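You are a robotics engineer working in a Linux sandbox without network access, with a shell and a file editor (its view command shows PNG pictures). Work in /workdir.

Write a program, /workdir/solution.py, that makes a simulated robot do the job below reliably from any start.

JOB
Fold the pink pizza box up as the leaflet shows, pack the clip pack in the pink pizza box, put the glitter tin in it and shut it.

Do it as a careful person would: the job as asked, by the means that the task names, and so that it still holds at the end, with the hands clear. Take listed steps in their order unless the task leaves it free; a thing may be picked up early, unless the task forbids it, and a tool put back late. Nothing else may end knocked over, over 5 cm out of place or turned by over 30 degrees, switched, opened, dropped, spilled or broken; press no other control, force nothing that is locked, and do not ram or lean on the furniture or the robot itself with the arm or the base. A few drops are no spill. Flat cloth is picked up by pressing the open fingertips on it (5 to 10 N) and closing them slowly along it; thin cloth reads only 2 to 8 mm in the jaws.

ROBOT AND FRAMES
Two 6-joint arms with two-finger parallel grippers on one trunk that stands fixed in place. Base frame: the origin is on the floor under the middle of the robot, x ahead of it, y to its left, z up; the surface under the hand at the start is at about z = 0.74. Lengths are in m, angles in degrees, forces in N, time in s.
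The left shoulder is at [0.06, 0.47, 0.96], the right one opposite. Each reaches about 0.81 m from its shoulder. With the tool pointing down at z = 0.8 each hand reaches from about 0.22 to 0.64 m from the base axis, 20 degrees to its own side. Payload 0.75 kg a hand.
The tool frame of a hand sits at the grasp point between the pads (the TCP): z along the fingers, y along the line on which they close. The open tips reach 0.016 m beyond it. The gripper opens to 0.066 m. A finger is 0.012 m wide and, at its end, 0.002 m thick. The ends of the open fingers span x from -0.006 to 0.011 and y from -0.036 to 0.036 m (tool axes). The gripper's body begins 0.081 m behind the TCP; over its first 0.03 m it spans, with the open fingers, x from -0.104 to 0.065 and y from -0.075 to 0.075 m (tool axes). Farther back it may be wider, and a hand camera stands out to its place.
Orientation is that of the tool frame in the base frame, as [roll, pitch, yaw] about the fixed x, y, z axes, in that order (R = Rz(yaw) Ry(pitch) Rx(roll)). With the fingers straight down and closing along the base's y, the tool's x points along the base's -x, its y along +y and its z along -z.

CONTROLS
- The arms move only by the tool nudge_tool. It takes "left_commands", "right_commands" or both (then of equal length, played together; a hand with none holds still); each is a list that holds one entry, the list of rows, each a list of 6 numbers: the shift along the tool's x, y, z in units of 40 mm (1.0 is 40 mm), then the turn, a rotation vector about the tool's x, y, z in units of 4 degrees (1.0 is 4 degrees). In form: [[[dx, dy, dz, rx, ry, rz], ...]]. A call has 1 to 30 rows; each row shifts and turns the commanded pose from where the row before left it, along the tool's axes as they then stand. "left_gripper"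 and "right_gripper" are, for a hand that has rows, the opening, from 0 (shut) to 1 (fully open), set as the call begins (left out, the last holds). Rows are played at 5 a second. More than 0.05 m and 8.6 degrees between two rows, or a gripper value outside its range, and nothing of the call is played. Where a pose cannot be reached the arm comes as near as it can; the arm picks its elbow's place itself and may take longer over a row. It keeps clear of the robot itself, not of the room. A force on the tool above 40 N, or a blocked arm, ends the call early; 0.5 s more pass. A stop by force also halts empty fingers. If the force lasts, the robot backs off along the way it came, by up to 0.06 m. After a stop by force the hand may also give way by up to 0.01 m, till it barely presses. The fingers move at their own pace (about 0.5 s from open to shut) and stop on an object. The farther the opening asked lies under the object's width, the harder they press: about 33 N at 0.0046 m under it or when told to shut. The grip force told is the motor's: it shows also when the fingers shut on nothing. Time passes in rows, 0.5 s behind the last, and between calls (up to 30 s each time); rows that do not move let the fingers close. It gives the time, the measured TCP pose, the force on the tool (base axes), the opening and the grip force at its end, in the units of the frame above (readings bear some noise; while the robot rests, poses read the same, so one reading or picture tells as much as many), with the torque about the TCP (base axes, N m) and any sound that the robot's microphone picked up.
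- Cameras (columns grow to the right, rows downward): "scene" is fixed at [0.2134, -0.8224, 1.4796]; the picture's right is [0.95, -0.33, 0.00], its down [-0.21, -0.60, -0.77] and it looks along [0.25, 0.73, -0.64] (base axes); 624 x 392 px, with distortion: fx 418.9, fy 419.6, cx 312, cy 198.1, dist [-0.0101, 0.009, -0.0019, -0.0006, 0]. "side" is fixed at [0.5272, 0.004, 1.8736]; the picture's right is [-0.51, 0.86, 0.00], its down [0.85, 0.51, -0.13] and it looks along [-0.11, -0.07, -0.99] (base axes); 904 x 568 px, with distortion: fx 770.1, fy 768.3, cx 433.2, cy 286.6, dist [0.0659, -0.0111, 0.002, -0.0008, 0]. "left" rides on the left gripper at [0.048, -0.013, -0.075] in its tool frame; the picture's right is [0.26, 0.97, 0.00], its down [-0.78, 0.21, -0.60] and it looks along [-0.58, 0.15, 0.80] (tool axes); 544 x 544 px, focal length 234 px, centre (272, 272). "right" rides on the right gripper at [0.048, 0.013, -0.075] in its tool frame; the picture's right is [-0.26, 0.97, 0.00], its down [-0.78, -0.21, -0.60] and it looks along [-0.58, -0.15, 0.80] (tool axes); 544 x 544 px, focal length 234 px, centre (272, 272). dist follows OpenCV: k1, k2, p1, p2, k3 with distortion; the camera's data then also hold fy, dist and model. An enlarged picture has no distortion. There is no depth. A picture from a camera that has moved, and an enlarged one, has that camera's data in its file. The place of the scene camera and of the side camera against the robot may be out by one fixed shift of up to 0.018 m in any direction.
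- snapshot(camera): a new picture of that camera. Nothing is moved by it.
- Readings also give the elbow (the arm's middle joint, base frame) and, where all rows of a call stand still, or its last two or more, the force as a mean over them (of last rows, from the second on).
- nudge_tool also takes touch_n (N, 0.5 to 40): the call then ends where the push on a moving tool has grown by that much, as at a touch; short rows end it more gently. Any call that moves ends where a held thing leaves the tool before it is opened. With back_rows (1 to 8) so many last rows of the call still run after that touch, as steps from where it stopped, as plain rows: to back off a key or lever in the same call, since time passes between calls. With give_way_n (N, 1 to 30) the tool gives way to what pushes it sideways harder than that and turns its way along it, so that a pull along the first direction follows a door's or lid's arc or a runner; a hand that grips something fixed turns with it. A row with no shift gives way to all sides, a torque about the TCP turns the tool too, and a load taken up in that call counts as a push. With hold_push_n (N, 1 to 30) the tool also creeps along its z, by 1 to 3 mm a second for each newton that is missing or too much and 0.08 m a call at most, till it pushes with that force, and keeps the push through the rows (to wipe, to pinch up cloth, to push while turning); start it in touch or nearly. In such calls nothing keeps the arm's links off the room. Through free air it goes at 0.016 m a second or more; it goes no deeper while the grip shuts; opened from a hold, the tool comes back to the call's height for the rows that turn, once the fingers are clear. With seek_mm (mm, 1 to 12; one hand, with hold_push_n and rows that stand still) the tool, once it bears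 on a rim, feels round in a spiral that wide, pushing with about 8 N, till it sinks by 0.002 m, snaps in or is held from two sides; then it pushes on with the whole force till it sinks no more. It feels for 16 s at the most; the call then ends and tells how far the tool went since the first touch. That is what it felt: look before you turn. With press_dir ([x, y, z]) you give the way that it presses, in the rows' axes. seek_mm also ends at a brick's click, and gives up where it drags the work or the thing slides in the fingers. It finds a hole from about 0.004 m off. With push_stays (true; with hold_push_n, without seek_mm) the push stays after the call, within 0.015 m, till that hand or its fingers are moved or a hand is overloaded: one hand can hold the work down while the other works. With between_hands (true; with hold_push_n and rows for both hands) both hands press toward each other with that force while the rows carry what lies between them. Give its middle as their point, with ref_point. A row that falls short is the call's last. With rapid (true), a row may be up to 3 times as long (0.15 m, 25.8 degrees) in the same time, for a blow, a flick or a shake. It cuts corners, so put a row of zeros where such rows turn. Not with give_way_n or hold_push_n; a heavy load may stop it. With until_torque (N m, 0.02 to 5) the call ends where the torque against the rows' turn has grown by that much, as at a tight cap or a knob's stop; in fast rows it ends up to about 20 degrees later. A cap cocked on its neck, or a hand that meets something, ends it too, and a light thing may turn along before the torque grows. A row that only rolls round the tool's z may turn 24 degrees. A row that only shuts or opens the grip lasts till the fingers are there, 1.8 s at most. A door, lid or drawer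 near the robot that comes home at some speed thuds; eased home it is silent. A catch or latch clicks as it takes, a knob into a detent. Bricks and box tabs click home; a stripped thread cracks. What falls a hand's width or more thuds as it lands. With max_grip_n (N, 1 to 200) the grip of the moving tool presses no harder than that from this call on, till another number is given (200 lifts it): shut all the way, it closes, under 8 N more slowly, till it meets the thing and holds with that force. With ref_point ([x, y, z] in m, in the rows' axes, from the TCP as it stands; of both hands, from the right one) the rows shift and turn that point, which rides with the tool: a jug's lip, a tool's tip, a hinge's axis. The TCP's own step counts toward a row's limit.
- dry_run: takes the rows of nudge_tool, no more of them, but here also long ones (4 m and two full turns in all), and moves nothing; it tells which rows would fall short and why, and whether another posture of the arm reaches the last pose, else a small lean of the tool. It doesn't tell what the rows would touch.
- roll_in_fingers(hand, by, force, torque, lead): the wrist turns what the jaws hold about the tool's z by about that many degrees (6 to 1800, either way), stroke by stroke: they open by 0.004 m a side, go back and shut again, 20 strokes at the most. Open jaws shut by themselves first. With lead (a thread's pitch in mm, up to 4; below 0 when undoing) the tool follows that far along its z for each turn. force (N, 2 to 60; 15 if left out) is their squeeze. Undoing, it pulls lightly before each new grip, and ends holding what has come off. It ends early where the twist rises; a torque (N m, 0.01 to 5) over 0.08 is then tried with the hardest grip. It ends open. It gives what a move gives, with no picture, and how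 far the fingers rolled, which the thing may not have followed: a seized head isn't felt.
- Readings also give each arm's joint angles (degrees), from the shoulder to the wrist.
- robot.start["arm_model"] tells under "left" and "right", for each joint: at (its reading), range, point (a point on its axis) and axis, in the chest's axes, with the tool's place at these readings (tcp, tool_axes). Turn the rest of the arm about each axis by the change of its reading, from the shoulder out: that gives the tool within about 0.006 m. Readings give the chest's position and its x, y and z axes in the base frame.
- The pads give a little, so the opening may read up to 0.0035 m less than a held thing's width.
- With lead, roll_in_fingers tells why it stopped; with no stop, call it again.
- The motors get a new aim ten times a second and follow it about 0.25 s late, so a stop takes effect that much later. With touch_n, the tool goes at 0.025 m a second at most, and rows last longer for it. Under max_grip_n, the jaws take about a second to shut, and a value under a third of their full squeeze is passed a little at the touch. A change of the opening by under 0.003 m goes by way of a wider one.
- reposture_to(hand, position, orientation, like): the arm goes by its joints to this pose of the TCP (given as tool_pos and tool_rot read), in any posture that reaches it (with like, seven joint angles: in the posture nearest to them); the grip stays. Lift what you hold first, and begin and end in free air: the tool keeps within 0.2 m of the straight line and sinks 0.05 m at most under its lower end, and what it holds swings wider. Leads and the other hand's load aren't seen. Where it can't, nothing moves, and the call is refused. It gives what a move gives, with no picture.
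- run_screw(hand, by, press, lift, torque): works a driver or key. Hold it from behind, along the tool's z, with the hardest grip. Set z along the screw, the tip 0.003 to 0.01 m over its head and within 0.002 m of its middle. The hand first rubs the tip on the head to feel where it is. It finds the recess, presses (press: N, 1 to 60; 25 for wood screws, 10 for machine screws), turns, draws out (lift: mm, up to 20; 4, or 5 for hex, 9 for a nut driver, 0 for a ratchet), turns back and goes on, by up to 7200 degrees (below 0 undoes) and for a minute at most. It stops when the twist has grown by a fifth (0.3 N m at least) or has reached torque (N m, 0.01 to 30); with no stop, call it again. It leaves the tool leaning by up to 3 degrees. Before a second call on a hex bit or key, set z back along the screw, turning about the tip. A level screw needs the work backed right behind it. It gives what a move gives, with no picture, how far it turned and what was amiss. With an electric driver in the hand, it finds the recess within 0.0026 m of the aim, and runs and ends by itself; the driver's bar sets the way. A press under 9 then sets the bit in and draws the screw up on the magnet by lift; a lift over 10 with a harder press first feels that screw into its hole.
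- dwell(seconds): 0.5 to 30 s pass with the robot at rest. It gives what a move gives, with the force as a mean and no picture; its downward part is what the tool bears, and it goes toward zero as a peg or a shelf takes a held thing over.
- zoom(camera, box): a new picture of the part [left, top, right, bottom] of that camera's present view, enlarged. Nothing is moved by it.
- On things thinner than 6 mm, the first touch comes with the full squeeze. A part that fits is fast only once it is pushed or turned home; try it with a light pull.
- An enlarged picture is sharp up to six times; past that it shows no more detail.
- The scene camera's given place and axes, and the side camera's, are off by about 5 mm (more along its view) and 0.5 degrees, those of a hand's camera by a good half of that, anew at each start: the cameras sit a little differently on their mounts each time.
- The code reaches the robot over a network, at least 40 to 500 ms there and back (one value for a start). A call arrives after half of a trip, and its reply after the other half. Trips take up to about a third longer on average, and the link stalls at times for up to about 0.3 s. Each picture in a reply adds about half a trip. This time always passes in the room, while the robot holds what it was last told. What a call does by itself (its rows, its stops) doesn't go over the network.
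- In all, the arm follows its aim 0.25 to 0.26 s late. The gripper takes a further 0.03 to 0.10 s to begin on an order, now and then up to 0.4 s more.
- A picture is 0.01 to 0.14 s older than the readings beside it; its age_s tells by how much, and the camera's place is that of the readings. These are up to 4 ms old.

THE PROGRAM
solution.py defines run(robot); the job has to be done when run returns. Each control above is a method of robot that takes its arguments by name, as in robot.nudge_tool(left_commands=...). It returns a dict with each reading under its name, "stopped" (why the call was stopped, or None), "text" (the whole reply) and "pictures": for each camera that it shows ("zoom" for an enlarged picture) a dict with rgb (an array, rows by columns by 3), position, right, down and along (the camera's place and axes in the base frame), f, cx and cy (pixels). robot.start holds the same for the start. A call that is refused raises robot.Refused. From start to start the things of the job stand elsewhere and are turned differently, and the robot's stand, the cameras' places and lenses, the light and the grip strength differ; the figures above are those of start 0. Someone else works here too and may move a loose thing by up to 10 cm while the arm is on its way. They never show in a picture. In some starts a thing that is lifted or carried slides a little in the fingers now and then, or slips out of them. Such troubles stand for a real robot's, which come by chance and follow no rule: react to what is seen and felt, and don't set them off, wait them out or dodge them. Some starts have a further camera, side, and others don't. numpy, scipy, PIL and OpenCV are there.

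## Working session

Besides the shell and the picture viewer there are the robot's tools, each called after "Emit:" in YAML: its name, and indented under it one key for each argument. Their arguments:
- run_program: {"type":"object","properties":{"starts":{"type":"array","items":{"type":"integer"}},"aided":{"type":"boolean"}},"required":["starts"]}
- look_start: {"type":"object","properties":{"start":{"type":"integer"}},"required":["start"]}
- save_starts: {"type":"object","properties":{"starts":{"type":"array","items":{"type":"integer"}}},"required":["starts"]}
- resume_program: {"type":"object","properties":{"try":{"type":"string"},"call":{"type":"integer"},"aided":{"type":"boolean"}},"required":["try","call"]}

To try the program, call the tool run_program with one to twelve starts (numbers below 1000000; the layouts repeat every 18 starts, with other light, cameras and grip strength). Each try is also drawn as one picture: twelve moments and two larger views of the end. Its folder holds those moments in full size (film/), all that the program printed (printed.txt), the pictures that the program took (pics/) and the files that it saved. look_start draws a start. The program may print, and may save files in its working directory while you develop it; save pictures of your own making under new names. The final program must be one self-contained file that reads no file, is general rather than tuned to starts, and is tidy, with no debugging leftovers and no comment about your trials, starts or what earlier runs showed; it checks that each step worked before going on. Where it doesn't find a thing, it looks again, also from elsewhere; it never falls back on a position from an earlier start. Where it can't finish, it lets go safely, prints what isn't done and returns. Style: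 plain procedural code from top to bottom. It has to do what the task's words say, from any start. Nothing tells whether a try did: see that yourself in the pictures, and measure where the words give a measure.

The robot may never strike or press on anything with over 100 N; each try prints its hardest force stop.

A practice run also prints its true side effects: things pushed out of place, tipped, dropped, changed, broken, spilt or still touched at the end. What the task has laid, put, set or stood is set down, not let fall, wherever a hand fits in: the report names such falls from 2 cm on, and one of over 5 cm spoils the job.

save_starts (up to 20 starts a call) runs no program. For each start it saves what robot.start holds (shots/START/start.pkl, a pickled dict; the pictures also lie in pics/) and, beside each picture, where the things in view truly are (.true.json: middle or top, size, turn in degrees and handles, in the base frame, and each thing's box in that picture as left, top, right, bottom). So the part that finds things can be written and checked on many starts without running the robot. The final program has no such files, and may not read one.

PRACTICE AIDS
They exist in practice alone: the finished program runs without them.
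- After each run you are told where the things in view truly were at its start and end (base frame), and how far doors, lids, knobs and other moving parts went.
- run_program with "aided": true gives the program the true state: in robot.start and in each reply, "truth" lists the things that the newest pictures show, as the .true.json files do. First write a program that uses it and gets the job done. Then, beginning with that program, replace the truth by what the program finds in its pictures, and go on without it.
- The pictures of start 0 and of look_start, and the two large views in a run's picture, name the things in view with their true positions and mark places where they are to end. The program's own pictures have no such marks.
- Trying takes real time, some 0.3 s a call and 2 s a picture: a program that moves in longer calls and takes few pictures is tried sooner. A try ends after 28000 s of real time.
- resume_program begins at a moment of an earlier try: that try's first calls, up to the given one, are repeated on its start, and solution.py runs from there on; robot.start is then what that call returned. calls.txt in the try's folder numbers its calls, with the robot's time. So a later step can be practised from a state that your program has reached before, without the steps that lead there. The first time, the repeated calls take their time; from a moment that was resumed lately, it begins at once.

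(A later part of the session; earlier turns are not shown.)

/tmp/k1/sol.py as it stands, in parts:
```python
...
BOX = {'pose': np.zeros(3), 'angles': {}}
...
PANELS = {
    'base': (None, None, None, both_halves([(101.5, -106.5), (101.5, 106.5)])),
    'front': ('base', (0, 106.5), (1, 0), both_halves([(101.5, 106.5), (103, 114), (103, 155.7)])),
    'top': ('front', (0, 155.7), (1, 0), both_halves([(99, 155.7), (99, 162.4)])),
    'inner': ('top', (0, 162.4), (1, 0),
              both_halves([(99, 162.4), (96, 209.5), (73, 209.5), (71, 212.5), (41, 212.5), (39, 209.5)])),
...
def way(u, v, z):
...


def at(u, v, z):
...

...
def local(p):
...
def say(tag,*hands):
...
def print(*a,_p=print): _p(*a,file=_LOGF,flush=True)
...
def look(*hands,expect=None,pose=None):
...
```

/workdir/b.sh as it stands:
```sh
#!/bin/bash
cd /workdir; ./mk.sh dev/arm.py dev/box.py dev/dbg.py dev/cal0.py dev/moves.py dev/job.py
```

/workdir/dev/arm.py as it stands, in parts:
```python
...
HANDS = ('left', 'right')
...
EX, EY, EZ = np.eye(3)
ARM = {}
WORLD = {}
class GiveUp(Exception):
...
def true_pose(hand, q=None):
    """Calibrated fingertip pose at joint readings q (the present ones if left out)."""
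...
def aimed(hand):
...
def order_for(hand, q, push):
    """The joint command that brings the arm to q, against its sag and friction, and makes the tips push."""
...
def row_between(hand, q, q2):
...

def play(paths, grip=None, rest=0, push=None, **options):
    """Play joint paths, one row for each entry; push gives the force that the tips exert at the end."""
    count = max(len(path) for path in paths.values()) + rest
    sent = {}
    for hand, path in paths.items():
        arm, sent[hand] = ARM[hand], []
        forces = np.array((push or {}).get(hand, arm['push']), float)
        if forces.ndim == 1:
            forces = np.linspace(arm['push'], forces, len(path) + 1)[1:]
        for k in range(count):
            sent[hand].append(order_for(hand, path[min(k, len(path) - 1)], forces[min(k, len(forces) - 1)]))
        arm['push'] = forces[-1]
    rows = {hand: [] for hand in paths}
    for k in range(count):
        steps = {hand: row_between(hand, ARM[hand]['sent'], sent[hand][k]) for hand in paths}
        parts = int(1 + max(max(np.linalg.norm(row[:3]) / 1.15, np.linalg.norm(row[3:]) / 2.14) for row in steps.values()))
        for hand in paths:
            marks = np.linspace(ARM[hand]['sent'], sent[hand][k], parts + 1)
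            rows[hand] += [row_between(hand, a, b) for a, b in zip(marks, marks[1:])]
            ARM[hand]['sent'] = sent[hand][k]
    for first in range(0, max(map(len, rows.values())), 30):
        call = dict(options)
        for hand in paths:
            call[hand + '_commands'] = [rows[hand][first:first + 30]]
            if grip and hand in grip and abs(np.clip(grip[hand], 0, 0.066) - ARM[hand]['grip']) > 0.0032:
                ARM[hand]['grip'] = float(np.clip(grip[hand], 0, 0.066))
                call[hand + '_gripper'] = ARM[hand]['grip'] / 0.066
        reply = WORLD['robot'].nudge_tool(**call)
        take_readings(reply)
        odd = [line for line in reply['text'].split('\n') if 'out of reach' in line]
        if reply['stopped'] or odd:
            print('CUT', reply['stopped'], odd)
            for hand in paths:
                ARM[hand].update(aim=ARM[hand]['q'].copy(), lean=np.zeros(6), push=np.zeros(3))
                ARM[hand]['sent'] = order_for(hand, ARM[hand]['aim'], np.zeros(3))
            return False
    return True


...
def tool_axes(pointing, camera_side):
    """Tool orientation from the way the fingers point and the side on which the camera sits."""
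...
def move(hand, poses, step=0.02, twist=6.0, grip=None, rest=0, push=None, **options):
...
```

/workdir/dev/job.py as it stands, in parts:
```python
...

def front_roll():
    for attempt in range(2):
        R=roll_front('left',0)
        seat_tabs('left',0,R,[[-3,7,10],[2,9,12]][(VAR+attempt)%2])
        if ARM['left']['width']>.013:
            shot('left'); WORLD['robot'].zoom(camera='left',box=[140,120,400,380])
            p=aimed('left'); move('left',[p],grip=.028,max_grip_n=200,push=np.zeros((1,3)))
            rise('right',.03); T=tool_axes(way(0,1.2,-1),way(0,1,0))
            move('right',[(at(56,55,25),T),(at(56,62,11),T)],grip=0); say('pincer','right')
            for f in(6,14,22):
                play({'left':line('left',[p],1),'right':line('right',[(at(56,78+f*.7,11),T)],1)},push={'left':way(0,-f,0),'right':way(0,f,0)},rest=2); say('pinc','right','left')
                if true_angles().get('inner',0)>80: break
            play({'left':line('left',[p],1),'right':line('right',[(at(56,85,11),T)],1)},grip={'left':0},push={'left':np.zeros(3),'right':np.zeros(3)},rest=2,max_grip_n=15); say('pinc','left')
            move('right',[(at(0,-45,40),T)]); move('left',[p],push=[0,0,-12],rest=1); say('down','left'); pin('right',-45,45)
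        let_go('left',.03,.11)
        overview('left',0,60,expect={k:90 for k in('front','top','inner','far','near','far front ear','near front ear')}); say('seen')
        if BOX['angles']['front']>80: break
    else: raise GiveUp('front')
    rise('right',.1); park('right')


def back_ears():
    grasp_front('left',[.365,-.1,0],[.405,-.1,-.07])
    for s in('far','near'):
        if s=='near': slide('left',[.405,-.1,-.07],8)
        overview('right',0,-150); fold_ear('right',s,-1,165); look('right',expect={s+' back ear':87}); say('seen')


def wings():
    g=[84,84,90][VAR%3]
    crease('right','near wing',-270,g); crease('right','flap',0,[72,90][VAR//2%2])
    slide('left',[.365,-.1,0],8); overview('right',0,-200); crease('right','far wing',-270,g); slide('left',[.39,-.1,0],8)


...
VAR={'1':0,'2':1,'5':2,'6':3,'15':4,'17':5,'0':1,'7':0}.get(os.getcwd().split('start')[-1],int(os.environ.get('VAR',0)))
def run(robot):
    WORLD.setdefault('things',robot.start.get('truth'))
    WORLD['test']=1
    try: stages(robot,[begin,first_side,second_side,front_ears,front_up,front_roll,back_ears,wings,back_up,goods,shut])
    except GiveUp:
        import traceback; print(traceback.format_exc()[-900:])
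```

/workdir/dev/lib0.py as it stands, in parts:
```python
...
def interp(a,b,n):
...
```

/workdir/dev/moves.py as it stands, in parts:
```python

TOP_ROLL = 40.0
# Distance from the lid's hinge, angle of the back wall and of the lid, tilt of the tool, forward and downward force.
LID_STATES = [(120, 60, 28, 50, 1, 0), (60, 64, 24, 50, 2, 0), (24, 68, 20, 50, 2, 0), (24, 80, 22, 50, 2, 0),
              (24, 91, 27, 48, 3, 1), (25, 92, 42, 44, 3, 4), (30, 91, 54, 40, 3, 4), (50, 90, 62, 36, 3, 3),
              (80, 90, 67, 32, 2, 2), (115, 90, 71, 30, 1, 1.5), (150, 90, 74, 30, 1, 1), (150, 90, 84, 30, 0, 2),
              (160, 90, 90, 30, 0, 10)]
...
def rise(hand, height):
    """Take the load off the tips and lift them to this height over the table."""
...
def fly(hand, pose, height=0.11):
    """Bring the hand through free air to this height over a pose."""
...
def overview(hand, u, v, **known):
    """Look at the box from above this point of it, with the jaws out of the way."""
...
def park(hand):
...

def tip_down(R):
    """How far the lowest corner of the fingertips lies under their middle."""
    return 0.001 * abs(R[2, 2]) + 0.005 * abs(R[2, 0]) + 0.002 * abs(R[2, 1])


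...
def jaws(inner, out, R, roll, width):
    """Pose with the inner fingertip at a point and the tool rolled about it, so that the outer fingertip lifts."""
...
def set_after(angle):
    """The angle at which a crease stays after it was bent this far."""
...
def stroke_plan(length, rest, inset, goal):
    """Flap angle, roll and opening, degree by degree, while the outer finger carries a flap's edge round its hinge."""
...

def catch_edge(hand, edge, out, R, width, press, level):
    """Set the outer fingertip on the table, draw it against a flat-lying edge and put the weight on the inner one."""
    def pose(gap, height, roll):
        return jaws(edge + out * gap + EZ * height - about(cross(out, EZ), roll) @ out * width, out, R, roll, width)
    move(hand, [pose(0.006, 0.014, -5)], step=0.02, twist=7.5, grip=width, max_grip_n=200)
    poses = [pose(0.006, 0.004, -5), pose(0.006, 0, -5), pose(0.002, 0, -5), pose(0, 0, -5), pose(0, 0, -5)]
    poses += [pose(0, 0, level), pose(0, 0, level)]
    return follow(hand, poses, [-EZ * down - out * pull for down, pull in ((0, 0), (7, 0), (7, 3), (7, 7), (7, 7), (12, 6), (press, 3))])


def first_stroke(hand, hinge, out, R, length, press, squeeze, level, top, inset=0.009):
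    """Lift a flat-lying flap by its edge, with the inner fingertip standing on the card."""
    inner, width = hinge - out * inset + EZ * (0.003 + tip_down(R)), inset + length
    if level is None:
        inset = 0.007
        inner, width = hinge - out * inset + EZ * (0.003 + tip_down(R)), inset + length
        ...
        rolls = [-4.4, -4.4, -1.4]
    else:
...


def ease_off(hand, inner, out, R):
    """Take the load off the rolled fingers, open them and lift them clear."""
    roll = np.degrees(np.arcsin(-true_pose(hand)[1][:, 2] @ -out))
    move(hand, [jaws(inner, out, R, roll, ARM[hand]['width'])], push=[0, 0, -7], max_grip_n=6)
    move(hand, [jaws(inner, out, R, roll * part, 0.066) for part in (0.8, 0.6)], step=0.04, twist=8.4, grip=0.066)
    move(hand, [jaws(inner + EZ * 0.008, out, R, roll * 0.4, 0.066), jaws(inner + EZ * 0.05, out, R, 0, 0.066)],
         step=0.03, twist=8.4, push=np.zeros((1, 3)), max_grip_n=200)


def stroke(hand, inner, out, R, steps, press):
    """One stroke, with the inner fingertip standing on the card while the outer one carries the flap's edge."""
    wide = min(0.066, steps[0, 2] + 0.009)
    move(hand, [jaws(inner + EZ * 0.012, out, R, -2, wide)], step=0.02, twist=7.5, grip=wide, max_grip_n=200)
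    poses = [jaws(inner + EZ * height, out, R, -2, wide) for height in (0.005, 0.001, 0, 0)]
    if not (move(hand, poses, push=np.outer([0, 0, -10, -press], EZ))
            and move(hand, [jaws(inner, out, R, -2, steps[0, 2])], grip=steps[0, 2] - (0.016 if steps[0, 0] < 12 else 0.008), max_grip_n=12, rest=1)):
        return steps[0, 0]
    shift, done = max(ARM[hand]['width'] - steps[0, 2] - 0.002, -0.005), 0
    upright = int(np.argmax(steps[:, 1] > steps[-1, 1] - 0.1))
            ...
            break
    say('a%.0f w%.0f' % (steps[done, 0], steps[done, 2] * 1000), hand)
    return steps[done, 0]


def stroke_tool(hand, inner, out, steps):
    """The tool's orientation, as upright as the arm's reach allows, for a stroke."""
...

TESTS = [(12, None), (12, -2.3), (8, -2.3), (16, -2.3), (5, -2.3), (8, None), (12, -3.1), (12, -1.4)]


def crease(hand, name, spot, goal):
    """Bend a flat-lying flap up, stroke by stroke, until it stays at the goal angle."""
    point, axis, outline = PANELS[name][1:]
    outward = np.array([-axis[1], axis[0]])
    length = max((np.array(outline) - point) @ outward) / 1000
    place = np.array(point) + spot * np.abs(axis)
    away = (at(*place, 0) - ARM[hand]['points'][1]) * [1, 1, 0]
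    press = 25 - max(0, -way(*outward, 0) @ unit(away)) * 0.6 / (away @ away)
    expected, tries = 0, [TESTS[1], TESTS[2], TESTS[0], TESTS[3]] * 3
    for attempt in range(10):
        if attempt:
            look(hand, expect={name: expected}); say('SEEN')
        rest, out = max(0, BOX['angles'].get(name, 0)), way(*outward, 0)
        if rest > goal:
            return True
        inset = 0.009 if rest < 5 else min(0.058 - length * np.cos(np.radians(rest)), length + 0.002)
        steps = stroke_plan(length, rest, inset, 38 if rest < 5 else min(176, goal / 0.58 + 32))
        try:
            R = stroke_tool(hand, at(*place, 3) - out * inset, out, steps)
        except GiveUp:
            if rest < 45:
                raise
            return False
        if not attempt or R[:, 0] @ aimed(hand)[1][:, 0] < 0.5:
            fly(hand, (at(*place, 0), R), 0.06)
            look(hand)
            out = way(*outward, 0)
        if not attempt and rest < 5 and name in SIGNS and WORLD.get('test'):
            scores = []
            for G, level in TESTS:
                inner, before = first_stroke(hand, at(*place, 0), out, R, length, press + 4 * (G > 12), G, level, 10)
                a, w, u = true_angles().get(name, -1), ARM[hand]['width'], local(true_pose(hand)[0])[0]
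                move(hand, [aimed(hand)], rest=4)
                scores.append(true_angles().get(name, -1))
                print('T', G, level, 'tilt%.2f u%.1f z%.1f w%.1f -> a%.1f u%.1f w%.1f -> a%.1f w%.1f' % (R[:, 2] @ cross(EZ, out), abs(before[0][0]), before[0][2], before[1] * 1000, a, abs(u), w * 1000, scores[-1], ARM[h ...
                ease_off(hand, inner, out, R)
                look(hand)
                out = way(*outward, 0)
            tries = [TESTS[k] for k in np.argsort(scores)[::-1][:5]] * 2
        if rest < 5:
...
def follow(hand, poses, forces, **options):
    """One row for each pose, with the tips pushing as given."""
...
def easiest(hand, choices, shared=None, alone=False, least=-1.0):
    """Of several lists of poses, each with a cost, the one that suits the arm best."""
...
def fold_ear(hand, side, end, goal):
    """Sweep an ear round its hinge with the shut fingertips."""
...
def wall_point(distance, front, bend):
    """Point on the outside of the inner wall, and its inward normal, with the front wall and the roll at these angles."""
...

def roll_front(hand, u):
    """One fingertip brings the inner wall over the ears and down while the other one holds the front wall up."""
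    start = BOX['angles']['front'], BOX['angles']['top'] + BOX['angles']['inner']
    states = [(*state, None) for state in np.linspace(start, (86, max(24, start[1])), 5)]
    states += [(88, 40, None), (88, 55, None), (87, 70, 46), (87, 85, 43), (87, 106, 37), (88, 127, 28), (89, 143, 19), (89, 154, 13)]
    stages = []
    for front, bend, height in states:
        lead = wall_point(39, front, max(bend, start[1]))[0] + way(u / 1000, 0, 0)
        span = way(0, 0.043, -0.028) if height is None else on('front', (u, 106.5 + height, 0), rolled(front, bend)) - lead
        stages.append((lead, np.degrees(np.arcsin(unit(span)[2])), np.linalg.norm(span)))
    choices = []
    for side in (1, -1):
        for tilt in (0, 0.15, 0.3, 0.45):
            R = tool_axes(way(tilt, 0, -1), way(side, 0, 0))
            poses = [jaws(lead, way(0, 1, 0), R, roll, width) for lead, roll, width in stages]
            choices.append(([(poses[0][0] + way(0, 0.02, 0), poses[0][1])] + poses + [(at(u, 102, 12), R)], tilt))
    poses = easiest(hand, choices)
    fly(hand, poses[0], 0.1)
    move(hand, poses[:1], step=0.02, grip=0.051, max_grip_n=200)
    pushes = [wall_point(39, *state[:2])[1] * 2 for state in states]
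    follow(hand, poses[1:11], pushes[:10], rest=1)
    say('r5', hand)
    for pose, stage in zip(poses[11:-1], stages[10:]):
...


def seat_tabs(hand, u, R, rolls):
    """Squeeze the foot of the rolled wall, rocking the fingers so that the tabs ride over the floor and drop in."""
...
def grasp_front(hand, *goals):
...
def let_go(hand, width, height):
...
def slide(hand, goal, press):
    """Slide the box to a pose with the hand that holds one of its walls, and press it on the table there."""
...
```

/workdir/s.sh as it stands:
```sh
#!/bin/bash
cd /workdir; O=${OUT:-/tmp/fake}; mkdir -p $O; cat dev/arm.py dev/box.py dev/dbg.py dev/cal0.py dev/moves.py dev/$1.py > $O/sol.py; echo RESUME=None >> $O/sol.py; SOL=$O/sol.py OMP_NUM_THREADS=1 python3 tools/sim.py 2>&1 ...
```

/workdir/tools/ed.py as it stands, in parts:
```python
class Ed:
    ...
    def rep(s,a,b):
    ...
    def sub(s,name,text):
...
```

View /workdir/view/maps.png

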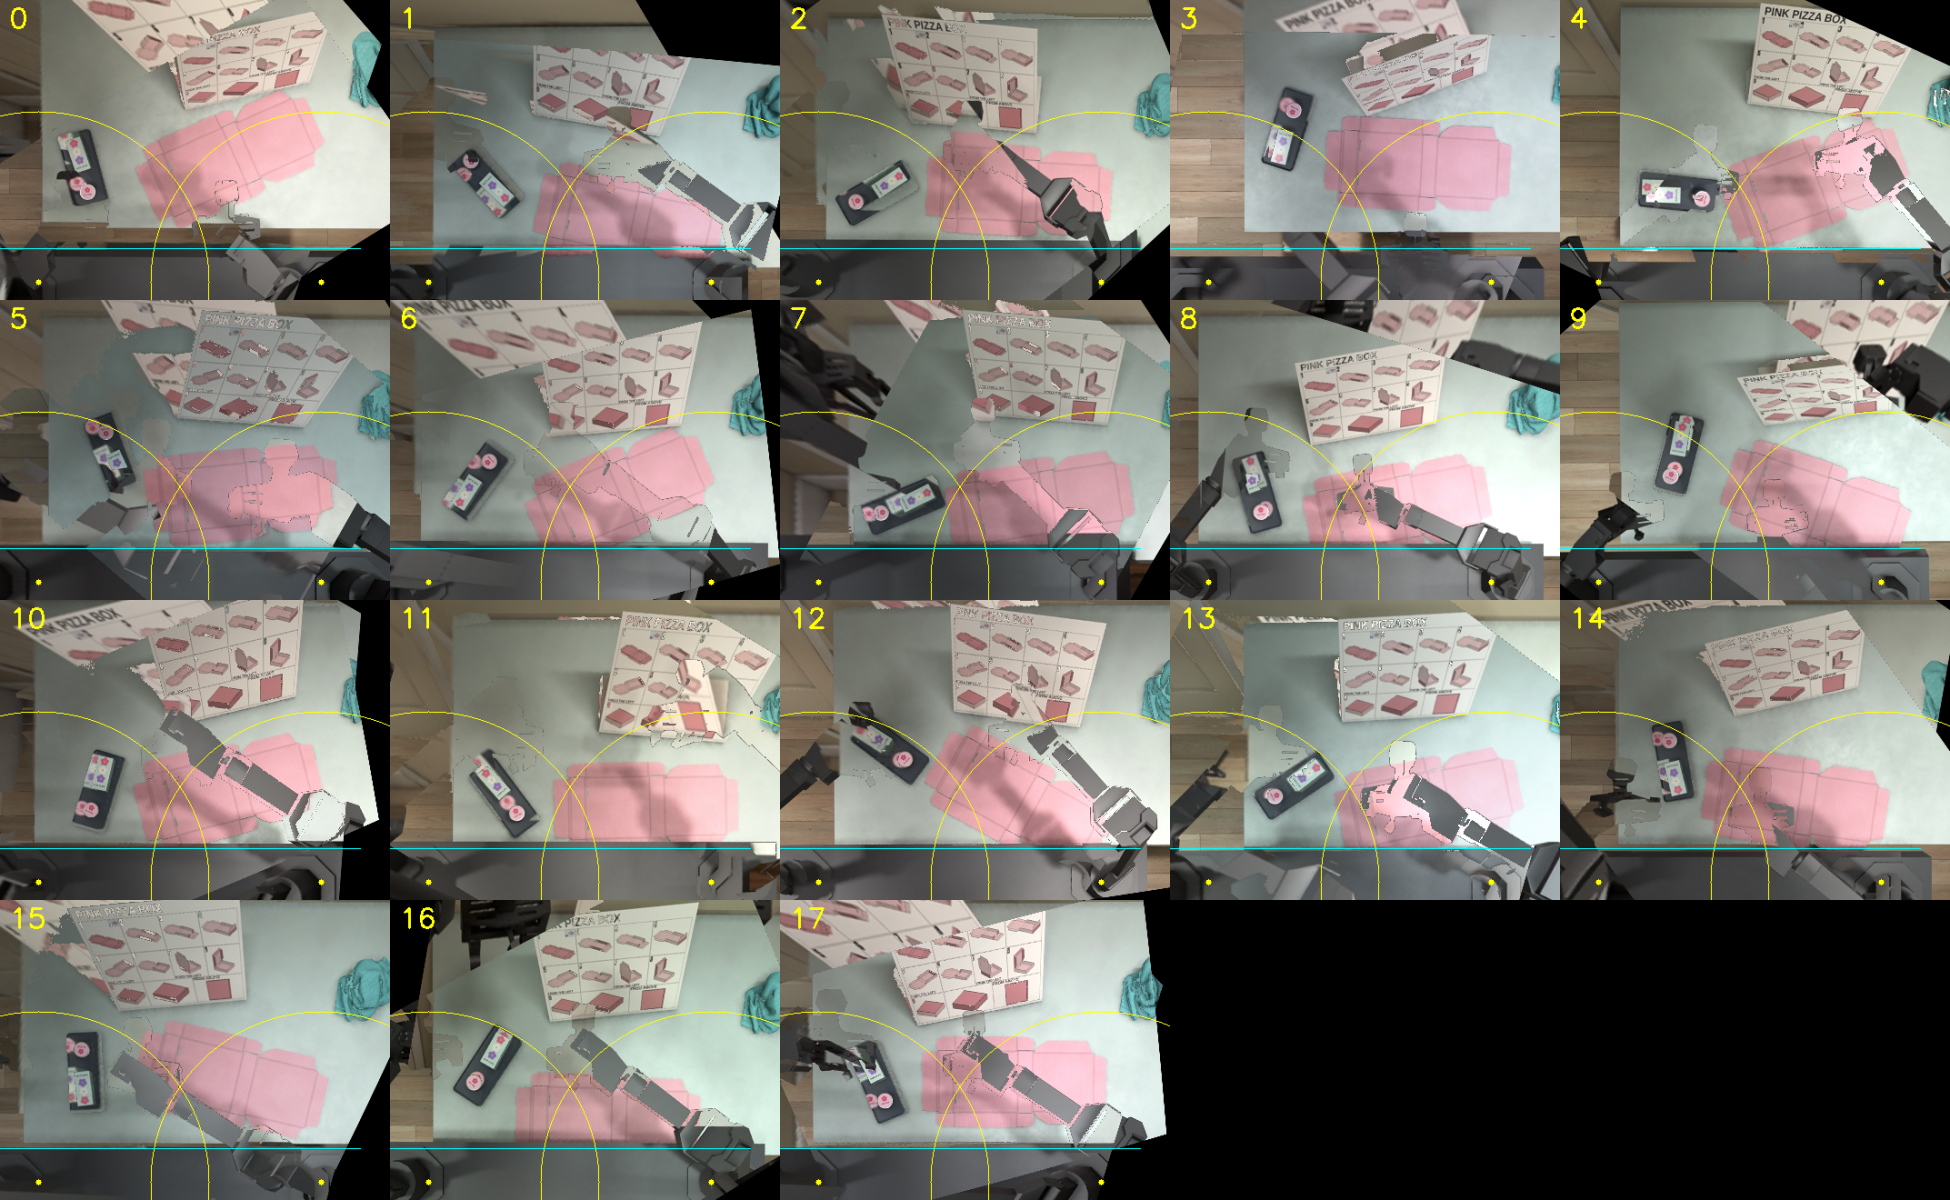

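```bash
cd /workdir && cp dev/moves.py /tmp/moves_032.py && cp dev/job.py /tmp/job_032.py && cat > /tmp/ed1.py <<'E'
from ed import Ed
a=Ed('dev/arm.py')
a.rep('''        steps = {hand: row_between(hand, ARM[hand]['sent'], sent[hand][k]) for hand in paths}
        parts = int(1 + max(max(np.linalg.norm(row[:3]) / 1.15, np.linalg.norm(row[3:]) / 2.14) for row in steps.values()))
        for hand in paths:
            marks = np.linspace(ARM[hand]['sent'], sent[hand][k], parts + 1)
            rows[hand] += [row_between(hand, a, b) for a, b in zip(marks, marks[1:])]
            ARM[hand]['sent'] = sent[hand][k]
''','''        for parts in range(1, 99):
            marks = {hand: np.linspace(ARM[hand]['sent'], sent[hand][k], parts + 1) for hand in paths}
            steps = {hand: [row_between(hand, a, b) for a, b in zip(marks[hand], marks[hand][1:])] for hand in paths}
            if all(np.linalg.norm(row[:3]) < 1.15 and np.linalg.norm(row[3:]) < 2.14 for hand in paths for row in steps[hand]):
                break
        for hand in paths:
            rows[hand] += steps[hand]
            ARM[hand]['sent'] = sent[hand][k]
''')
a.rep('''            for hand in paths:
                ARM[hand].update(aim=ARM[hand]['q'].copy(), lean=np.zeros(6), push=np.zeros(3))
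                ARM[hand]['sent'] = order_for(hand, ARM[hand]['aim'], np.zeros(3))
            return False
''','''            others = {hand: (ARM[hand]['aim'], ARM[hand]['push']) for hand in HANDS if hand not in paths and reply['stopped']}
            for hand in list(paths) + list(others):
                ARM[hand].update(aim=ARM[hand]['q'].copy(), lean=np.zeros(6), push=np.zeros(3))
                ARM[hand]['sent'] = order_for(hand, ARM[hand]['aim'], np.zeros(3))
            for hand, (aim, force) in others.items():
                if force.any() and restore:
                    say('lost', hand)
                    play({hand: [aim]}, push={hand: force}, restore=False)
                    say('again', hand)
            return False
''')
a.rep("def play(paths, grip=None, rest=0, push=None, **options):","def play(paths, grip=None, rest=0, push=None, restore=True, **options):")
a.rep("print('CUT', reply['stopped'], odd)","print('CUT', (reply['stopped'] or '')[:80], odd, sys._getframe(2).f_code.co_name, sys._getframe(2).f_lineno)")
m=Ed('dev/moves.py')
m.sub('catch_edge','''def bear(hand, inner, out, R, width, force):
    """Stand the inner fingertip on the card; gives the push to ask for so that it presses with this force."""
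    move(hand, [jaws(inner + EZ * 0.012, out, R, -2, width)], step=0.02, twist=7.5, grip=width, max_grip_n=200)
    poses = [jaws(inner + EZ * height, out, R, -2, width) for height in (0.005, 0.001, 0, 0)]
    move(hand, poses, push=np.outer([0, 0, -8, -15], EZ))
    WORLD['borne'] = ARM[hand]['force'][2], local(true_pose(hand)[0])[2]
    return float(np.clip(18 + force - ARM[hand]['force'][2], 8, force + 5))
''')
m.sub('first_stroke','''def first_stroke(hand, hinge, out, R, length, force, squeeze, pull, short):
    """Lift a flat-lying flap by its edge, with the inner fingertip standing on the card."""
    inset = 0.007 if pull is None else 0.012
    inner, width = hinge - out * inset + EZ * (0.003 + tip_down(R)), inset + length
    press = bear(hand, inner, out, R, min(0.066, width + 0.009), force)
    if pull is None:
        move(hand, [jaws(inner, out, R, -2, width + 0.009)], push=[0, 0, -press])
        move(hand, [jaws(inner, out, R, -2, width)], grip=width - 0.016, max_grip_n=squeeze, rest=2)
        rolls, pull = [-4.4, -4.4, -1.4], 0
    else:
        inner, width = inner + out * 0.002, width - 0.002
        follow(hand, [jaws(inner, out, R, roll, width) for roll in (-2, -2, -4.2, -4.2, -2.4, -2.4)],
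               [-EZ * press - out * pull * part for part in (0, 0, 0, 0.4, 0.8, 1)], grip={hand: width - 0.001})
        rolls = []
    say('caught', hand)
    rolls += list(np.linspace(0, 33, 7)[1:])
    follow(hand, [jaws(inner, out, R, roll, width - 0.002) for roll in rolls], [-EZ * press - out * pull],
           grip={hand: length - short}, max_grip_n=squeeze)
    return inner
''')
m.sub('ease_off','''def ease_off(hand, inner, out, R):
    """Take the load off the rolled fingers, open them and lift them clear."""
    roll, width = np.degrees(np.arcsin(-true_pose(hand)[1][:, 2] @ -out)), ARM[hand]['width']
    count = 1 + int((0.066 - width) / np.interp(from_shoulder(hand, inner), [0.3, 0.45], [0.02, 0.066]))
    inner = inner + EZ * 0.002
    move(hand, [jaws(inner, out, R, roll, width)], push=[0, 0, -8], max_grip_n=6)
    for part in np.arange(1, count + 1) / count:
        opening = width + (0.066 - width) * part
        move(hand, [jaws(inner, out, R, roll * (1 - 0.4 * part), opening)], step=0.04, twist=8.4, grip=opening)
    move(hand, [jaws(inner + EZ * 0.006, out, R, roll * 0.4, 0.066), jaws(inner + EZ * 0.048, out, R, 0, 0.066)],
         step=0.03, twist=8.4, push=np.zeros((1, 3)), max_grip_n=200)
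''')
m.rep('''def stroke(hand, inner, out, R, steps, press):''','''def stroke(hand, inner, out, R, steps, force):''')
m.rep('''    wide = min(0.066, steps[0, 2] + 0.009)
    move(hand, [jaws(inner + EZ * 0.012, out, R, -2, wide)], step=0.02, twist=7.5, grip=wide, max_grip_n=200)
    poses = [jaws(inner + EZ * height, out, R, -2, wide) for height in (0.005, 0.001, 0, 0)]
    if not (move(hand, poses, push=np.outer([0, 0, -10, -press], EZ))
            and move(hand, [jaws(inner, out, R, -2, steps[0, 2])], grip=steps[0, 2] - (0.016 if steps[0, 0] < 12 else 0.008), max_grip_n=12, rest=1)):
        return steps[0, 0]
''','''    press = bear(hand, inner, out, R, min(0.066, steps[0, 2] + 0.009), force)
    if not move(hand, [jaws(inner, out, R, -2, steps[0, 2])], grip=steps[0, 2] - (0.016 if steps[0, 0] < 12 else 0.008),
                push=[0, 0, -press], max_grip_n=12, rest=2):
        return steps[0, 0]
''')
m.rep("say('a%.0f w%.0f' % (steps[done, 0], steps[done, 2] * 1000), hand)","say('a%.0f w%.0f P%.0f' % (steps[done, 0], steps[done, 2] * 1000, press), hand)")
m.rep("TESTS = [(12, None), (12, -2.3), (8, -2.3), (16, -2.3), (5, -2.3), (8, None), (12, -3.1), (12, -1.4)]",
"# Squeeze, inward pull and by how much the jaws aim under the flap's length, for one try after the other.\nPINCHES = [(12, 7, 0), (16, 7, 0.002), (12, None, 0.009), (10, 10, 0.003), (16, 4, 0), (20, 10, 0.0035)]")
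m.sub('crease','''def crease(hand, name, spot, goal):
    """Bend a flat-lying flap up, stroke by stroke, until it stays at the goal angle."""
    point, axis, outline = PANELS[name][1:]
    outward = np.array([-axis[1], axis[0]])
    length = max((np.array(outline) - point) @ outward) / 1000
    place = np.array(point) + spot * np.abs(axis)
    force = np.interp(from_shoulder(hand, at(*place, 0)), [0.25, 0.45], [24, 29])
    expected, pinches, strokes = 0, 0, 0
    while pinches < 18 and strokes < 10:
        rest, out = max(0, BOX['angles'].get(name, 0)), way(*outward, 0)
        if rest > goal:
            return True
        inset = 0.009 if rest < 5 else min(0.058 - length * np.cos(np.radians(rest)), length + 0.002)
        steps = stroke_plan(length, rest, inset, 38 if rest < 5 else min(176, goal / 0.58 + 32))
        try:
            R = stroke_tool(hand, at(*place, 3) - out * inset, out, steps)
        except GiveUp:
            if rest < 45:
                raise
            return False
        if not pinches + strokes or R[:, 0] @ aimed(hand)[1][:, 0] < 0.5:
            fly(hand, (at(*place, 0), R), 0.06)
            look(hand)
            out = way(*outward, 0)
        if rest < 5:
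            WORLD['pinch'] = WORLD.get('pinch', VAR) + 1
            pinch = PINCHES[WORLD['pinch'] % len(PINCHES)]
            inner = first_stroke(hand, at(*place, 0), out, R, length, force, *pinch)
            say('first %s F%.0f z%.1f G%.0f' % (pinch, *WORLD['borne'], WORLD['reply'].get(hand + '_grip_force', 0)), hand)
            expected, pinches = 12, pinches + 1
        else:
            inner = at(*place, 3) - out * inset + EZ * tip_down(R)
            expected = max(expected, set_after(stroke(hand, inner, out, R, steps, force - 4 * (rest > 12))))
            strokes += 1
        ease_off(hand, inner, out, R)
        if WORLD.pop('cut', False): force -= 3
        look(hand, expect={name: expected}); say('SEEN')
    raise GiveUp('the %s does not stay up' % name)
''')
m.rep('''def tip_down(R):''','''def from_shoulder(hand, point):
    return np.linalg.norm((point - ARM[hand]['points'][1])[:2])


def tip_down(R):''')
m.sub('roll_front','''def roll_front(hand, u):
    """One fingertip brings the inner wall over the ears and down while the other one stays before the front wall."""
    bend = BOX['angles']['top'] + BOX['angles']['inner']
    leads = [wall_point(42, front, max(bend, least))[0] + way(u / 1000, 0, 0)
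             for front, least in np.linspace((BOX['angles']['front'], 0), (66, 24), 3)]
    stages = [(lead, -38.5, 0.05) for lead in leads] + [(at(u, v, z), roll, width / 1000) for v, z, roll, width, _ in ROLL_PATH]
    choices = []
    for side in (1, -1):
        for tilt in (0, 0.15, 0.3, 0.45):
            R = tool_axes(way(tilt, 0, -1), way(side, 0, 0))
            poses = [jaws(lead, way(0, 1, 0), R, roll, width) for lead, roll, width in stages]
            choices.append(([(poses[0][0] + way(0, 0.02, 0), poses[0][1])] + poses + [(at(u, 102, 12), R)], tilt))
    poses = easiest(hand, choices)
    fly(hand, poses[0], 0.1)
    move(hand, poses[:1], step=0.02, grip=0.05, max_grip_n=200)
    follow(hand, poses[1:6], [way(0, -0.4 * k, -0.15 * k * k) for k in range(5)], rest=1)
    say('r5', hand)
    for pose, stage in zip(poses[6:-1], ROLL_PATH[2:]):
        move(hand, [pose], step=0.008, twist=5, grip=stage[3] / 1000, push=way(0, -1.2, -stage[4]))
        say('r', hand)
    return poses[-1][1]
''')
m.rep("TOP_ROLL = 40.0\n","""TOP_ROLL = 40.0
# The leading fingertip's v and z, the tool's roll, the opening and the downward force, as the inner wall is rolled down.
ROLL_PATH = [(100, 91, -38.5, 50, 1), (87, 84, -38.5, 50, 2.4), (81, 76, -40, 50, 3.4), (78, 67, -32.5, 50, 3.4),
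             (75, 54, -22.6, 45, 3.4), (74.5, 39, -9.4, 39.6, 3.4), (77, 27, 3, 34, 3.4), (80, 18, -1, 29, 2)]
""")
m.sub('seat_tabs','''def seat_tabs(hand, u, R):
    """Squeeze the foot of the rolled wall, rocking the fingers so that the tabs ride over the floor and drop in."""
    def pose(roll, width, height=12):
        return jaws(at(u, 108, height), way(0, -1, 0), R, roll, width)
    move(hand, [pose(-3, 0.022)], grip=0, max_grip_n=200, push=np.zeros((1, 3)), rest=2)
    say('shut', hand)
    for roll in (7, -5, 10, -5, 12, -8, 14, -8):
        move(hand, [pose(roll, ARM[hand]['width'])], twist=4, rest=1)
        say('rock%d' % roll, hand)
        if roll < 0 and ARM[hand]['width'] < 0.0096:
            break
    move(hand, [pose(0, ARM[hand]['width'], 10)], max_grip_n=10, push=[0, 0, -12], rest=1)
    say('down', hand)
''')
j=Ed('dev/job.py')
j.sub('front_roll','''def front_roll():
    for attempt in range(3):
        seat_tabs('left',0,roll_front('left',0))
        let_go('left',.03,.11)
        overview('left',0,60,expect={k:90 for k in('front','top','inner','far','near','far front ear','near front ear')}); say('seen')
        if BOX['angles']['front']>80: break
    else: raise GiveUp('front')
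    rise('right',.1); park('right')
''')
j.sub('back_ears','''def back_ears():
    grasp_front('left',[.365,-.1,0],[.41,-.1,0])
    for s in('far','near'):
        if s=='near': slide('left',[.405,-.1,-.07],8)
        overview('right',0,-150); fold_ear('right',s,-1,165); look('right',expect={s+' back ear':87}); say('seen')
''')
j.sub('wings','''def wings():
    g=[84,78,90][VAR%3]
    slide('left',[.365,-.1,0],8); overview('right',0,-200); crease('right','far wing',-270,g); crease('right','flap',0,[72,90][VAR//2%2])
    slide('left',[.41,-.1,0],8); overview('right',0,-200); crease('right','near wing',-270,g); slide('left',[.39,-.1,0],8)
''')
j.rep("    WORLD['test']=1\n","")
j.rep("except GiveUp:","except (GiveUp,robot.Refused):")
E
cat tools/ed.py; PYTHONPATH=tools python3 /tmp/ed1.py && grep -n "^def " dev/moves.py | wc -l && for s in 1 15; do ST=$s TL=12 ./b.sh; done
```

```text
class Ed:
    def __init__(s,f): s.f='/workdir/'+f; s.s=open(s.f).read()
    def rep(s,a,b):
        assert a in s.s,a
        s.s=s.s.replace(a,b); return s.save()
    def sub(s,name,text):
        a=s.s.index('def '+name+'('); import re; m=re.search(r'\n\n\n(?=\S)',s.s[a:]); b=a+m.end() if m else len(s.s)
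        s.s=s.s[:a]+(text.strip('\n')+'\n\n\n' if text.strip() else '')+s.s[b:]; return s.save()
    def save(s): open(s.f,'w').write(s.s); return s
41
fake ok t=502 calls=356
  bear:593>stroke>crease>first_side right card 6
  stroke:635>crease>first_side right card 5
  stroke:644>crease>first_side right table 25
  roll_front:848>front_roll hands 29
  shut_lid:946>shut right card 1
  shut_lid:949>shut right card 1
  shut_lid:954>shut hands 28
  shut_lid:956>shut hands 30
  bear:593>first_stroke>crease>first_side right leaflet -18
  first_stroke:609>crease>first_side right leaflet -16
  first_stroke:614>crease>first_side right leaflet -1
  bear:591>stroke>crease>first_side right leaflet -12
  bear:593>stroke>crease>first_side right leaflet -19
  stroke:635>crease>first_side right leaflet -9
  stroke:644>crease>first_side right leaflet -2
  roll_front:848>front_roll hands 29
  shut_lid:946>shut right card 1
  shut_lid:949>shut right card 1
  shut_lid:954>shut hands 28
  shut_lid:956>shut hands 30
```

```bash
cd /workdir && cat dev/s4.py dev/s6.py dev/s1.py; (OUT=/tmp/f1 WING=86 FLAP=80 ./s.sh s4 > /tmp/o1.txt 2>&1 & OUT=/tmp/f2 MUF=.35 SG=69 ST=1 ./s.sh s1 > /tmp/o2.txt 2>&1; wait); cat /tmp/o1.txt; cat /tmp/o2.txt
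```

```text
import os
exec(compile(open("/workdir/dev/job.py").read(),"job.py","exec"))
FR={k:(90,44) for k in('front','top','inner')}; FR.update({'far':(90,84),'near':(90,84),'far front ear':(90,84),'near front ear':(90,84)})
def place():
    w=float(os.environ.get('WING',90))
    WORLD['robot'].r.put([.39,-.12,0],{**FR,'far back ear':87,'near back ear':87,'far wing':w,'near wing':w,'flap':float(os.environ.get('FLAP',94))},True)
    grasp_front('left',[.39,-.12,0])
def goods(): slide('left',[.39,-.09,0],0); let_go('left',.03,.15); WORLD['robot'].r.m.body('base').mass+=.06; look()
def run(robot): stages(robot,[begin,place,back_up,goods,shut])
import os
exec(compile(open("/workdir/dev/job.py").read(),"job.py","exec"))
def place():
    s=float(os.environ.get('SIDE',84)); e=float(os.environ.get('EAR',86))
    WORLD['robot'].r.put([.335,-.105,0],{'far':s,'near':s,'far front ear':e,'near front ear':e,'far back ear':-2,'near back ear':-2,'front':39,'top':1.3,'inner':1.3})
    pin('right',-45,45)
def run(robot): stages(robot,[begin,place,front_roll])
import os
exec(compile(open("/workdir/dev/job.py").read(),"job.py","exec"))
def run(robot):
    WORLD['test']=E_('TEST',0); stages(robot,[begin,first_side,second_side,front_ears,front_up,front_roll])
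CP begin 2
grasp   t11 l -1,105,24 e-1,2,-6 F5,-7,4 w8.4 far=90 fbe=87 ffe=90 fw=86 flap=80 front=89 inner=90 near=90 nbe=87 nfe=90 nw=86 top=90 B390,-118,-0
CP place 7
tipped  t20 l 1,117,31 e1,1,1 F11,-13,-4 w8.5 back=-6.5 lid=-4.6 B392,-106,0 z47 tilt21
under   t23 r -0,-313,59 e-0,1,0 F11,-5,-7 w0.0  B392,-106,0 z47 tilt21
set     t26 l -1,104,24 e-1,2,-6 F-19,29,10 w8.4 back=12 lid=12 B389,-118,0 z2 tilt1
upright t32 r 1,-99,75 e1,-0,0 F-1,-4,-6 w0.0 back=90 fbe=90 lid=23 nbe=90 B387,-118,-0
seen    t37 r 4,-287,250 e0,-1,0 F-0,0,-7 w-0.0 back=8.8 fbe=88 lid=-0.7 nbe=88 B387,-118,-0
CP back_up 19
CP goods 23
easiest right lid_path 0 -0.05 room -1 ease 1.00
lid     t60 r 1,-116,75 e1,-0,1 F-3,-2,-4 w0.0 back=80 lid=12 B396,-85,0
lid     t61 r -1,-97,75 e-1,2,0 F-2,-3,-7 w0.0 back=90 fbe=90 lid=21 nbe=90 B395,-85,-0
lid     t61 r -1,-91,71 e-1,0,-1 F-2,-4,-5 w0.0 lid=36 B395,-85,-0
lid     t62 r -2,-84,71 e-2,1,-2 F-2,-4,-6 w0.0 fw=87 lid=47 nw=87 B395,-85,-0
lid     t63 r -3,-62,79 e-3,2,-1 F-2,-3,-5 w-0.0 lid=57 B396,-85,0
lid     t65 r -3,-33,84 e-3,2,-3 F-12,-9,4 w-0.0 lid=66 B396,-85,0
lid     t66 r -3,1,90 e-3,1,-3 F-12,-10,3 w-0.0 lid=70 B396,-85,0
lid     t67 r -3,37,94 e-3,1,-3 F-12,-11,2 w-0.0 lid=73 B396,-85,0
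guide   t71 l 0,93,68 e0,2,-4 F-12,13,3 w0.0 flap=111 B396,-86,0
in      t73 r 2,41,73 e2,-1,1 F-11,-12,10 w-0.0 back=88 flap=113 lid=85 B399,-86,-0
press   t76 r -1,49,50 e-1,-5,-6 F-12,-14,16 w-0.0 back=90 flap=89 lid=91 B401,-82,-0
free    t79 r 0,54,124 e0,1,4 F-2,-2,-5 w0.0 back=86 flap=82 lid=70 B401,-82,-0
seen    t79  B401,-82,-0
end     t79  B401,-82,-0
CP shut 47
 sim t=82 calls=44 real 23s {'table x rightbody8': 55}
 end front=89 top=90 inner=90 back=86 lid=70 flap=81 far=90 ffe=90 fbe=89 fw=88 near=90 nfe=90 nbe=89 nw=88
SEEN    t57 far=69 fbe=-0.2 ffe=-0.2 B273,-100,-15
CP first_side 41
grasp   t65 r 101,-34,32 e-1,1,-0 F-6,-7,8 w2.4 far=87 B269,-101,-14
towed   t71 far=69 B400,-194,-1
caught  t83 r -126,-61,2 e-3,-1,-1 F-9,-7,25 w48.8  B400,-194,-1
first (12, None, 0.009) F20 z1.8 G0 t86 r -124,-61,18 e-6,-1,-1 F-15,-8,27 w42.3 near=35 B400,-194,-1
SEEN    t89 near=13 B401,-194,-1
a61 w54 P20 t95 r -116,-61,18 e-6,-1,-2 F-16,-8,22 w42.1 near=67 B401,-194,-1
SEEN    t99 near=31 B401,-194,-1
a141 w10 P20 t107 r -98,-62,5 e-11,-2,-0 F-19,-9,26 w2.5 near=126 B401,-194,-1
SEEN    t112 near=66 B403,-194,-1
a151 w20 P20 t120 r -85,-60,8 e-16,-0,-1 F-23,-9,27 w9.9 near=132 nbe=-5.0 nfe=-4.6 B408,-193,1
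SEEN    t125 near=69 nbe=-0.1 nfe=-0.1 B414,-192,2
a152 w20 P20 t133 r -83,-60,8 e-15,0,-1 F-23,-8,27 w10.7 near=132 nbe=-5.6 nfe=-5.1 B420,-190,4
SEEN    t138 near=69 nbe=-0.1 nfe=-0.1 B426,-188,5
CP second_side 101
grasp   t148 r -101,-34,32 e1,1,0 F-7,-3,8 w2.4 near=87 B430,-190,4
towed   t150 near=86 B407,-192,-6
nfe     t158 l -84,67,25 e-8,-3,-4 F-20,35,3 w-0.0 nfe=177 B406,-195,-6
grasp   t173 r 100,-34,30 e-1,1,-2 F-11,-4,5 w2.4 far=87 near=69 nfe=98 B402,-196,-5
towed   t175 far=85 B328,-205,3
ffe     t183 l 89,65,21 e4,3,-5 F-20,36,5 w-0.0 ffe=167 nfe=96 B329,-207,3
seen    t190 ffe=96 B328,-207,2
CP front_ears 131
lifted  t194 r 97,-32,80 e-0,0,0 F12,3,-4 w2.3 far=83 ffe=94 nw=2.4 B330,-204,3 z28 tilt12
under   t196 l 42,204,11 e2,4,-4 F-8,13,5 w0.0 ffe=93 front=3.4 inner=1.9 top=2.2 B331,-209,3 z26 tilt13
set     t199 r 106,-36,29 e-1,-3,-3 F-8,-3,15 w2.4 far=85 ffe=92 front=11 inner=6.6 nw=-0.0 top=7.3 B330,-208,3
raised  t201 l 38,116,87 e-2,-0,-3 F-10,17,3 w0.0 front=81 B330,-208,3
seen    t220 far=69 ffe=90 front=37 inner=-0.1 top=-0.2 B333,-103,1
CP front_up 151
r5      t226 l -2,107,65 e-2,1,-3 F-8,14,5 w50.0 far=66 ffe=109 front=97 inner=10 near=67 nfe=110 top=13 B333,-103,1
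r       t227 l -1,102,56 e-1,1,-4 F-6,11,10 w50.0 far=61 ffe=125 front=103 near=61 nfe=127 top=15 B333,-103,1
r       t228 l -0,100,51 e-0,1,-3 F-8,15,7 w50.0 far=53 ffe=132 front=111 inner=7.7 near=53 nfe=133 top=13 B333,-103,1
r       t229 l 0,97,43 e0,1,-3 F-7,15,7 w45.0 far=41 ffe=149 front=123 inner=2.4 near=41 nfe=150 top=8.4 B333,-103,1
r       t230 l 1,93,39 e1,-1,3 F-9,20,11 w39.5 far=22 ffe=146 front=132 inner=0.1 near=23 nfe=147 top=6.8 B333,-103,1
r       t232 l 2,91,38 e2,-3,10 F-12,26,17 w33.6 far=9.2 ffe=140 front=136 near=9.2 nfe=140 top=2.2 B333,-103,1
r       t233 l 3,93,32 e3,-2,14 F5,-10,10 w28.4  B333,-103,1
shut    t234 l 6,102,14 e6,5,2 F-10,25,10 w-0.3 far=23 ffe=136 front=125 near=24 nfe=136 B333,-103,1
rock7   t236 l 2,109,15 e2,1,3 F8,-15,-3 w-0.0 far=25 ffe=105 front=103 near=25 nfe=109 B333,-103,1
rock-5  t237 l 3,107,15 e3,-1,3 F-9,20,7 w-0.1 ffe=119 front=114 nfe=119 top=3.3 B333,-103,1
down    t238 l 2,106,13 e2,-2,3 F10,-20,7 w-0.1 ffe=116 front=112 nfe=116 top=1.1 B333,-103,1
seen    t245 ffe=101 front=70 nfe=108 B333,-103,0
easiest left roll_front 5 0.38 room 8 ease 0.78
r5      t250 l -4,107,63 e-4,0,-5 F-8,13,4 w50.0 ffe=107 front=104 inner=2.5 nfe=107 top=4.8 B333,-103,0
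r       t251 l -3,102,53 e-3,2,-7 F-6,10,9 w50.0 ffe=113 front=110 nfe=113 B333,-103,0
r       t253 l -3,101,47 e-3,2,-6 F-8,14,5 w50.0 ffe=120 front=115 nfe=121 B333,-103,0
r       t254 l -2,97,40 e-2,2,-5 F-8,15,5 w45.0 far=23 ffe=135 front=125 inner=0.4 near=23 nfe=136 B333,-103,0
r       t255 l -0,94,36 e-0,0,-0 F-10,20,10 w39.4 far=15 ffe=142 front=134 near=15 nfe=142 top=2.2 B333,-103,0
r       t256 l 2,94,35 e2,0,7 F-13,29,16 w33.4 far=8.9 ffe=140 front=136 near=9.0 nfe=140 B333,-103,0
r       t257 l 3,95,31 e3,0,13 F5,-9,10 w28.3  B333,-103,0
shut    t259 l 6,102,14 e6,5,2 F-10,25,10 w-0.3 far=23 ffe=136 front=125 near=24 nfe=136 B333,-103,0
rock7   t260 l 2,109,15 e2,1,3 F8,-15,-3 w-0.0 far=25 ffe=105 front=103 near=25 nfe=109 B333,-104,0
rock-5  t262 l 3,107,15 e3,-1,3 F-9,20,7 w-0.1 ffe=119 front=114 nfe=119 top=3.3 B333,-104,0
down    t263 l 2,106,13 e2,-2,3 F10,-20,7 w-0.1 ffe=116 front=112 inner=-0.7 nfe=116 top=1.1 B333,-103,0
seen    t269 ffe=101 front=70 nfe=108 B334,-104,0
easiest left roll_front 5 0.35 room 8 ease 0.79
r5      t275 l -4,107,63 e-4,-0,-5 F-8,13,4 w50.0 ffe=107 front=104 inner=2.5 nfe=107 top=4.8 B334,-104,0
r       t276 l -3,102,53 e-3,2,-7 F-6,10,9 w50.0 ffe=113 front=110 nfe=113 B334,-104,0
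r       t277 l -3,101,47 e-3,2,-6 F-8,14,5 w50.0 ffe=120 front=115 nfe=121 B334,-104,0
r       t278 l -2,97,40 e-2,2,-5 F-8,15,5 w45.0 far=23 ffe=135 front=125 inner=0.4 near=23 nfe=136 B334,-104,0
r       t279 l -0,94,36 e-0,0,-0 F-10,20,10 w39.4 far=15 ffe=142 front=134 near=15 nfe=142 top=2.2 B334,-104,0
r       t281 l 2,94,35 e2,0,7 F-13,29,16 w33.4 far=8.9 ffe=140 front=136 near=9.0 nfe=140 B334,-104,0
r       t282 l 3,95,31 e3,0,13 F5,-9,10 w28.3  B334,-104,0
shut    t283 l 6,102,14 e6,5,2 F-10,25,10 w-0.3 far=23 ffe=136 front=125 near=24 nfe=136 B334,-104,0
rock7   t285 l 2,109,15 e2,1,3 F8,-15,-3 w-0.0 far=25 ffe=105 front=103 near=25 nfe=109 B334,-104,0
rock-5  t286 l 3,107,15 e3,-1,3 F-9,20,7 w-0.1 ffe=119 front=114 nfe=119 top=3.3 B334,-104,0
down    t287 l 2,106,13 e2,-2,3 F10,-20,7 w-0.1 ffe=116 front=112 inner=-0.7 nfe=116 top=1.1 B334,-104,0
seen    t294 ffe=101 front=70 nfe=108 B334,-104,0
 sim t=294 calls=205 real 115s {'inner x leftbody0': 236}
 end front=70 far=25 ffe=101 near=26 nfe=108
```

```bash
cd /workdir && OUT=/tmp/f1 MUF=.45 ./s.sh s6 | head -24; ST=17 TL=3 ./b.sh
```

```text
CP begin 2
CP place 5
r5      t16 l -1,107,66 e-1,0,-3 F-8,14,6 w50.0 far=84 fbe=-2.0 ffe=92 front=91 inner=14 near=84 nbe=-2.0 nfe=92 top=24 B335,-104,0
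r       t17 l -1,100,57 e-1,0,-3 F-6,10,11 w50.1 ffe=94 nfe=94 top=40 B335,-104,0
r       t18 l -1,98,52 e-1,-1,-2 F-8,13,7 w50.1 far=85 ffe=95 near=85 nfe=95 top=55 B335,-104,0
r       t19 l -1,95,43 e-1,-0,-3 F-8,14,7 w45.1 far=89 ffe=97 near=89 nfe=97 top=81 B335,-104,0
r       t20 l -2,92,33 e-2,-2,-2 F-8,16,6 w39.7 far=91 ffe=93 inner=26 near=91 nfe=93 top=94 B335,-104,0
r       t22 l -4,92,24 e-4,-2,-4 F-10,20,5 w34.1 ffe=90 front=89 inner=47 nfe=90 B335,-104,0
r       t23 l -2,94,21 e-2,-1,4 F7,-15,0 w29.5 inner=53 B335,-104,0
shut    t24 l 1,102,19 e1,5,8 F-14,29,18 w8.4 front=90 inner=90 top=91 B336,-106,-0
rock7   t25 l 1,102,19 e1,-2,6 F8,-16,-1 w9.4 top=89 B336,-106,-0
rock-5  t27 l 1,102,18 e1,-1,6 F-11,22,11 w8.3 far=90 near=90 B336,-106,-0
down    t28 l 1,102,10 e1,-2,0 F10,-20,4 w8.7  B336,-106,-0
seen    t35  B336,-106,-0
CP front_roll 26
 sim t=40 calls=26 real 10s {'click': 23}
 end front=89 top=89 inner=90 far=90 ffe=90 fbe=-2 near=90 nfe=90 nbe=-2
  shut_lid:949>shut right card 1
  shut_lid:954>shut hands 28
  shut_lid:956>shut hands 30
```

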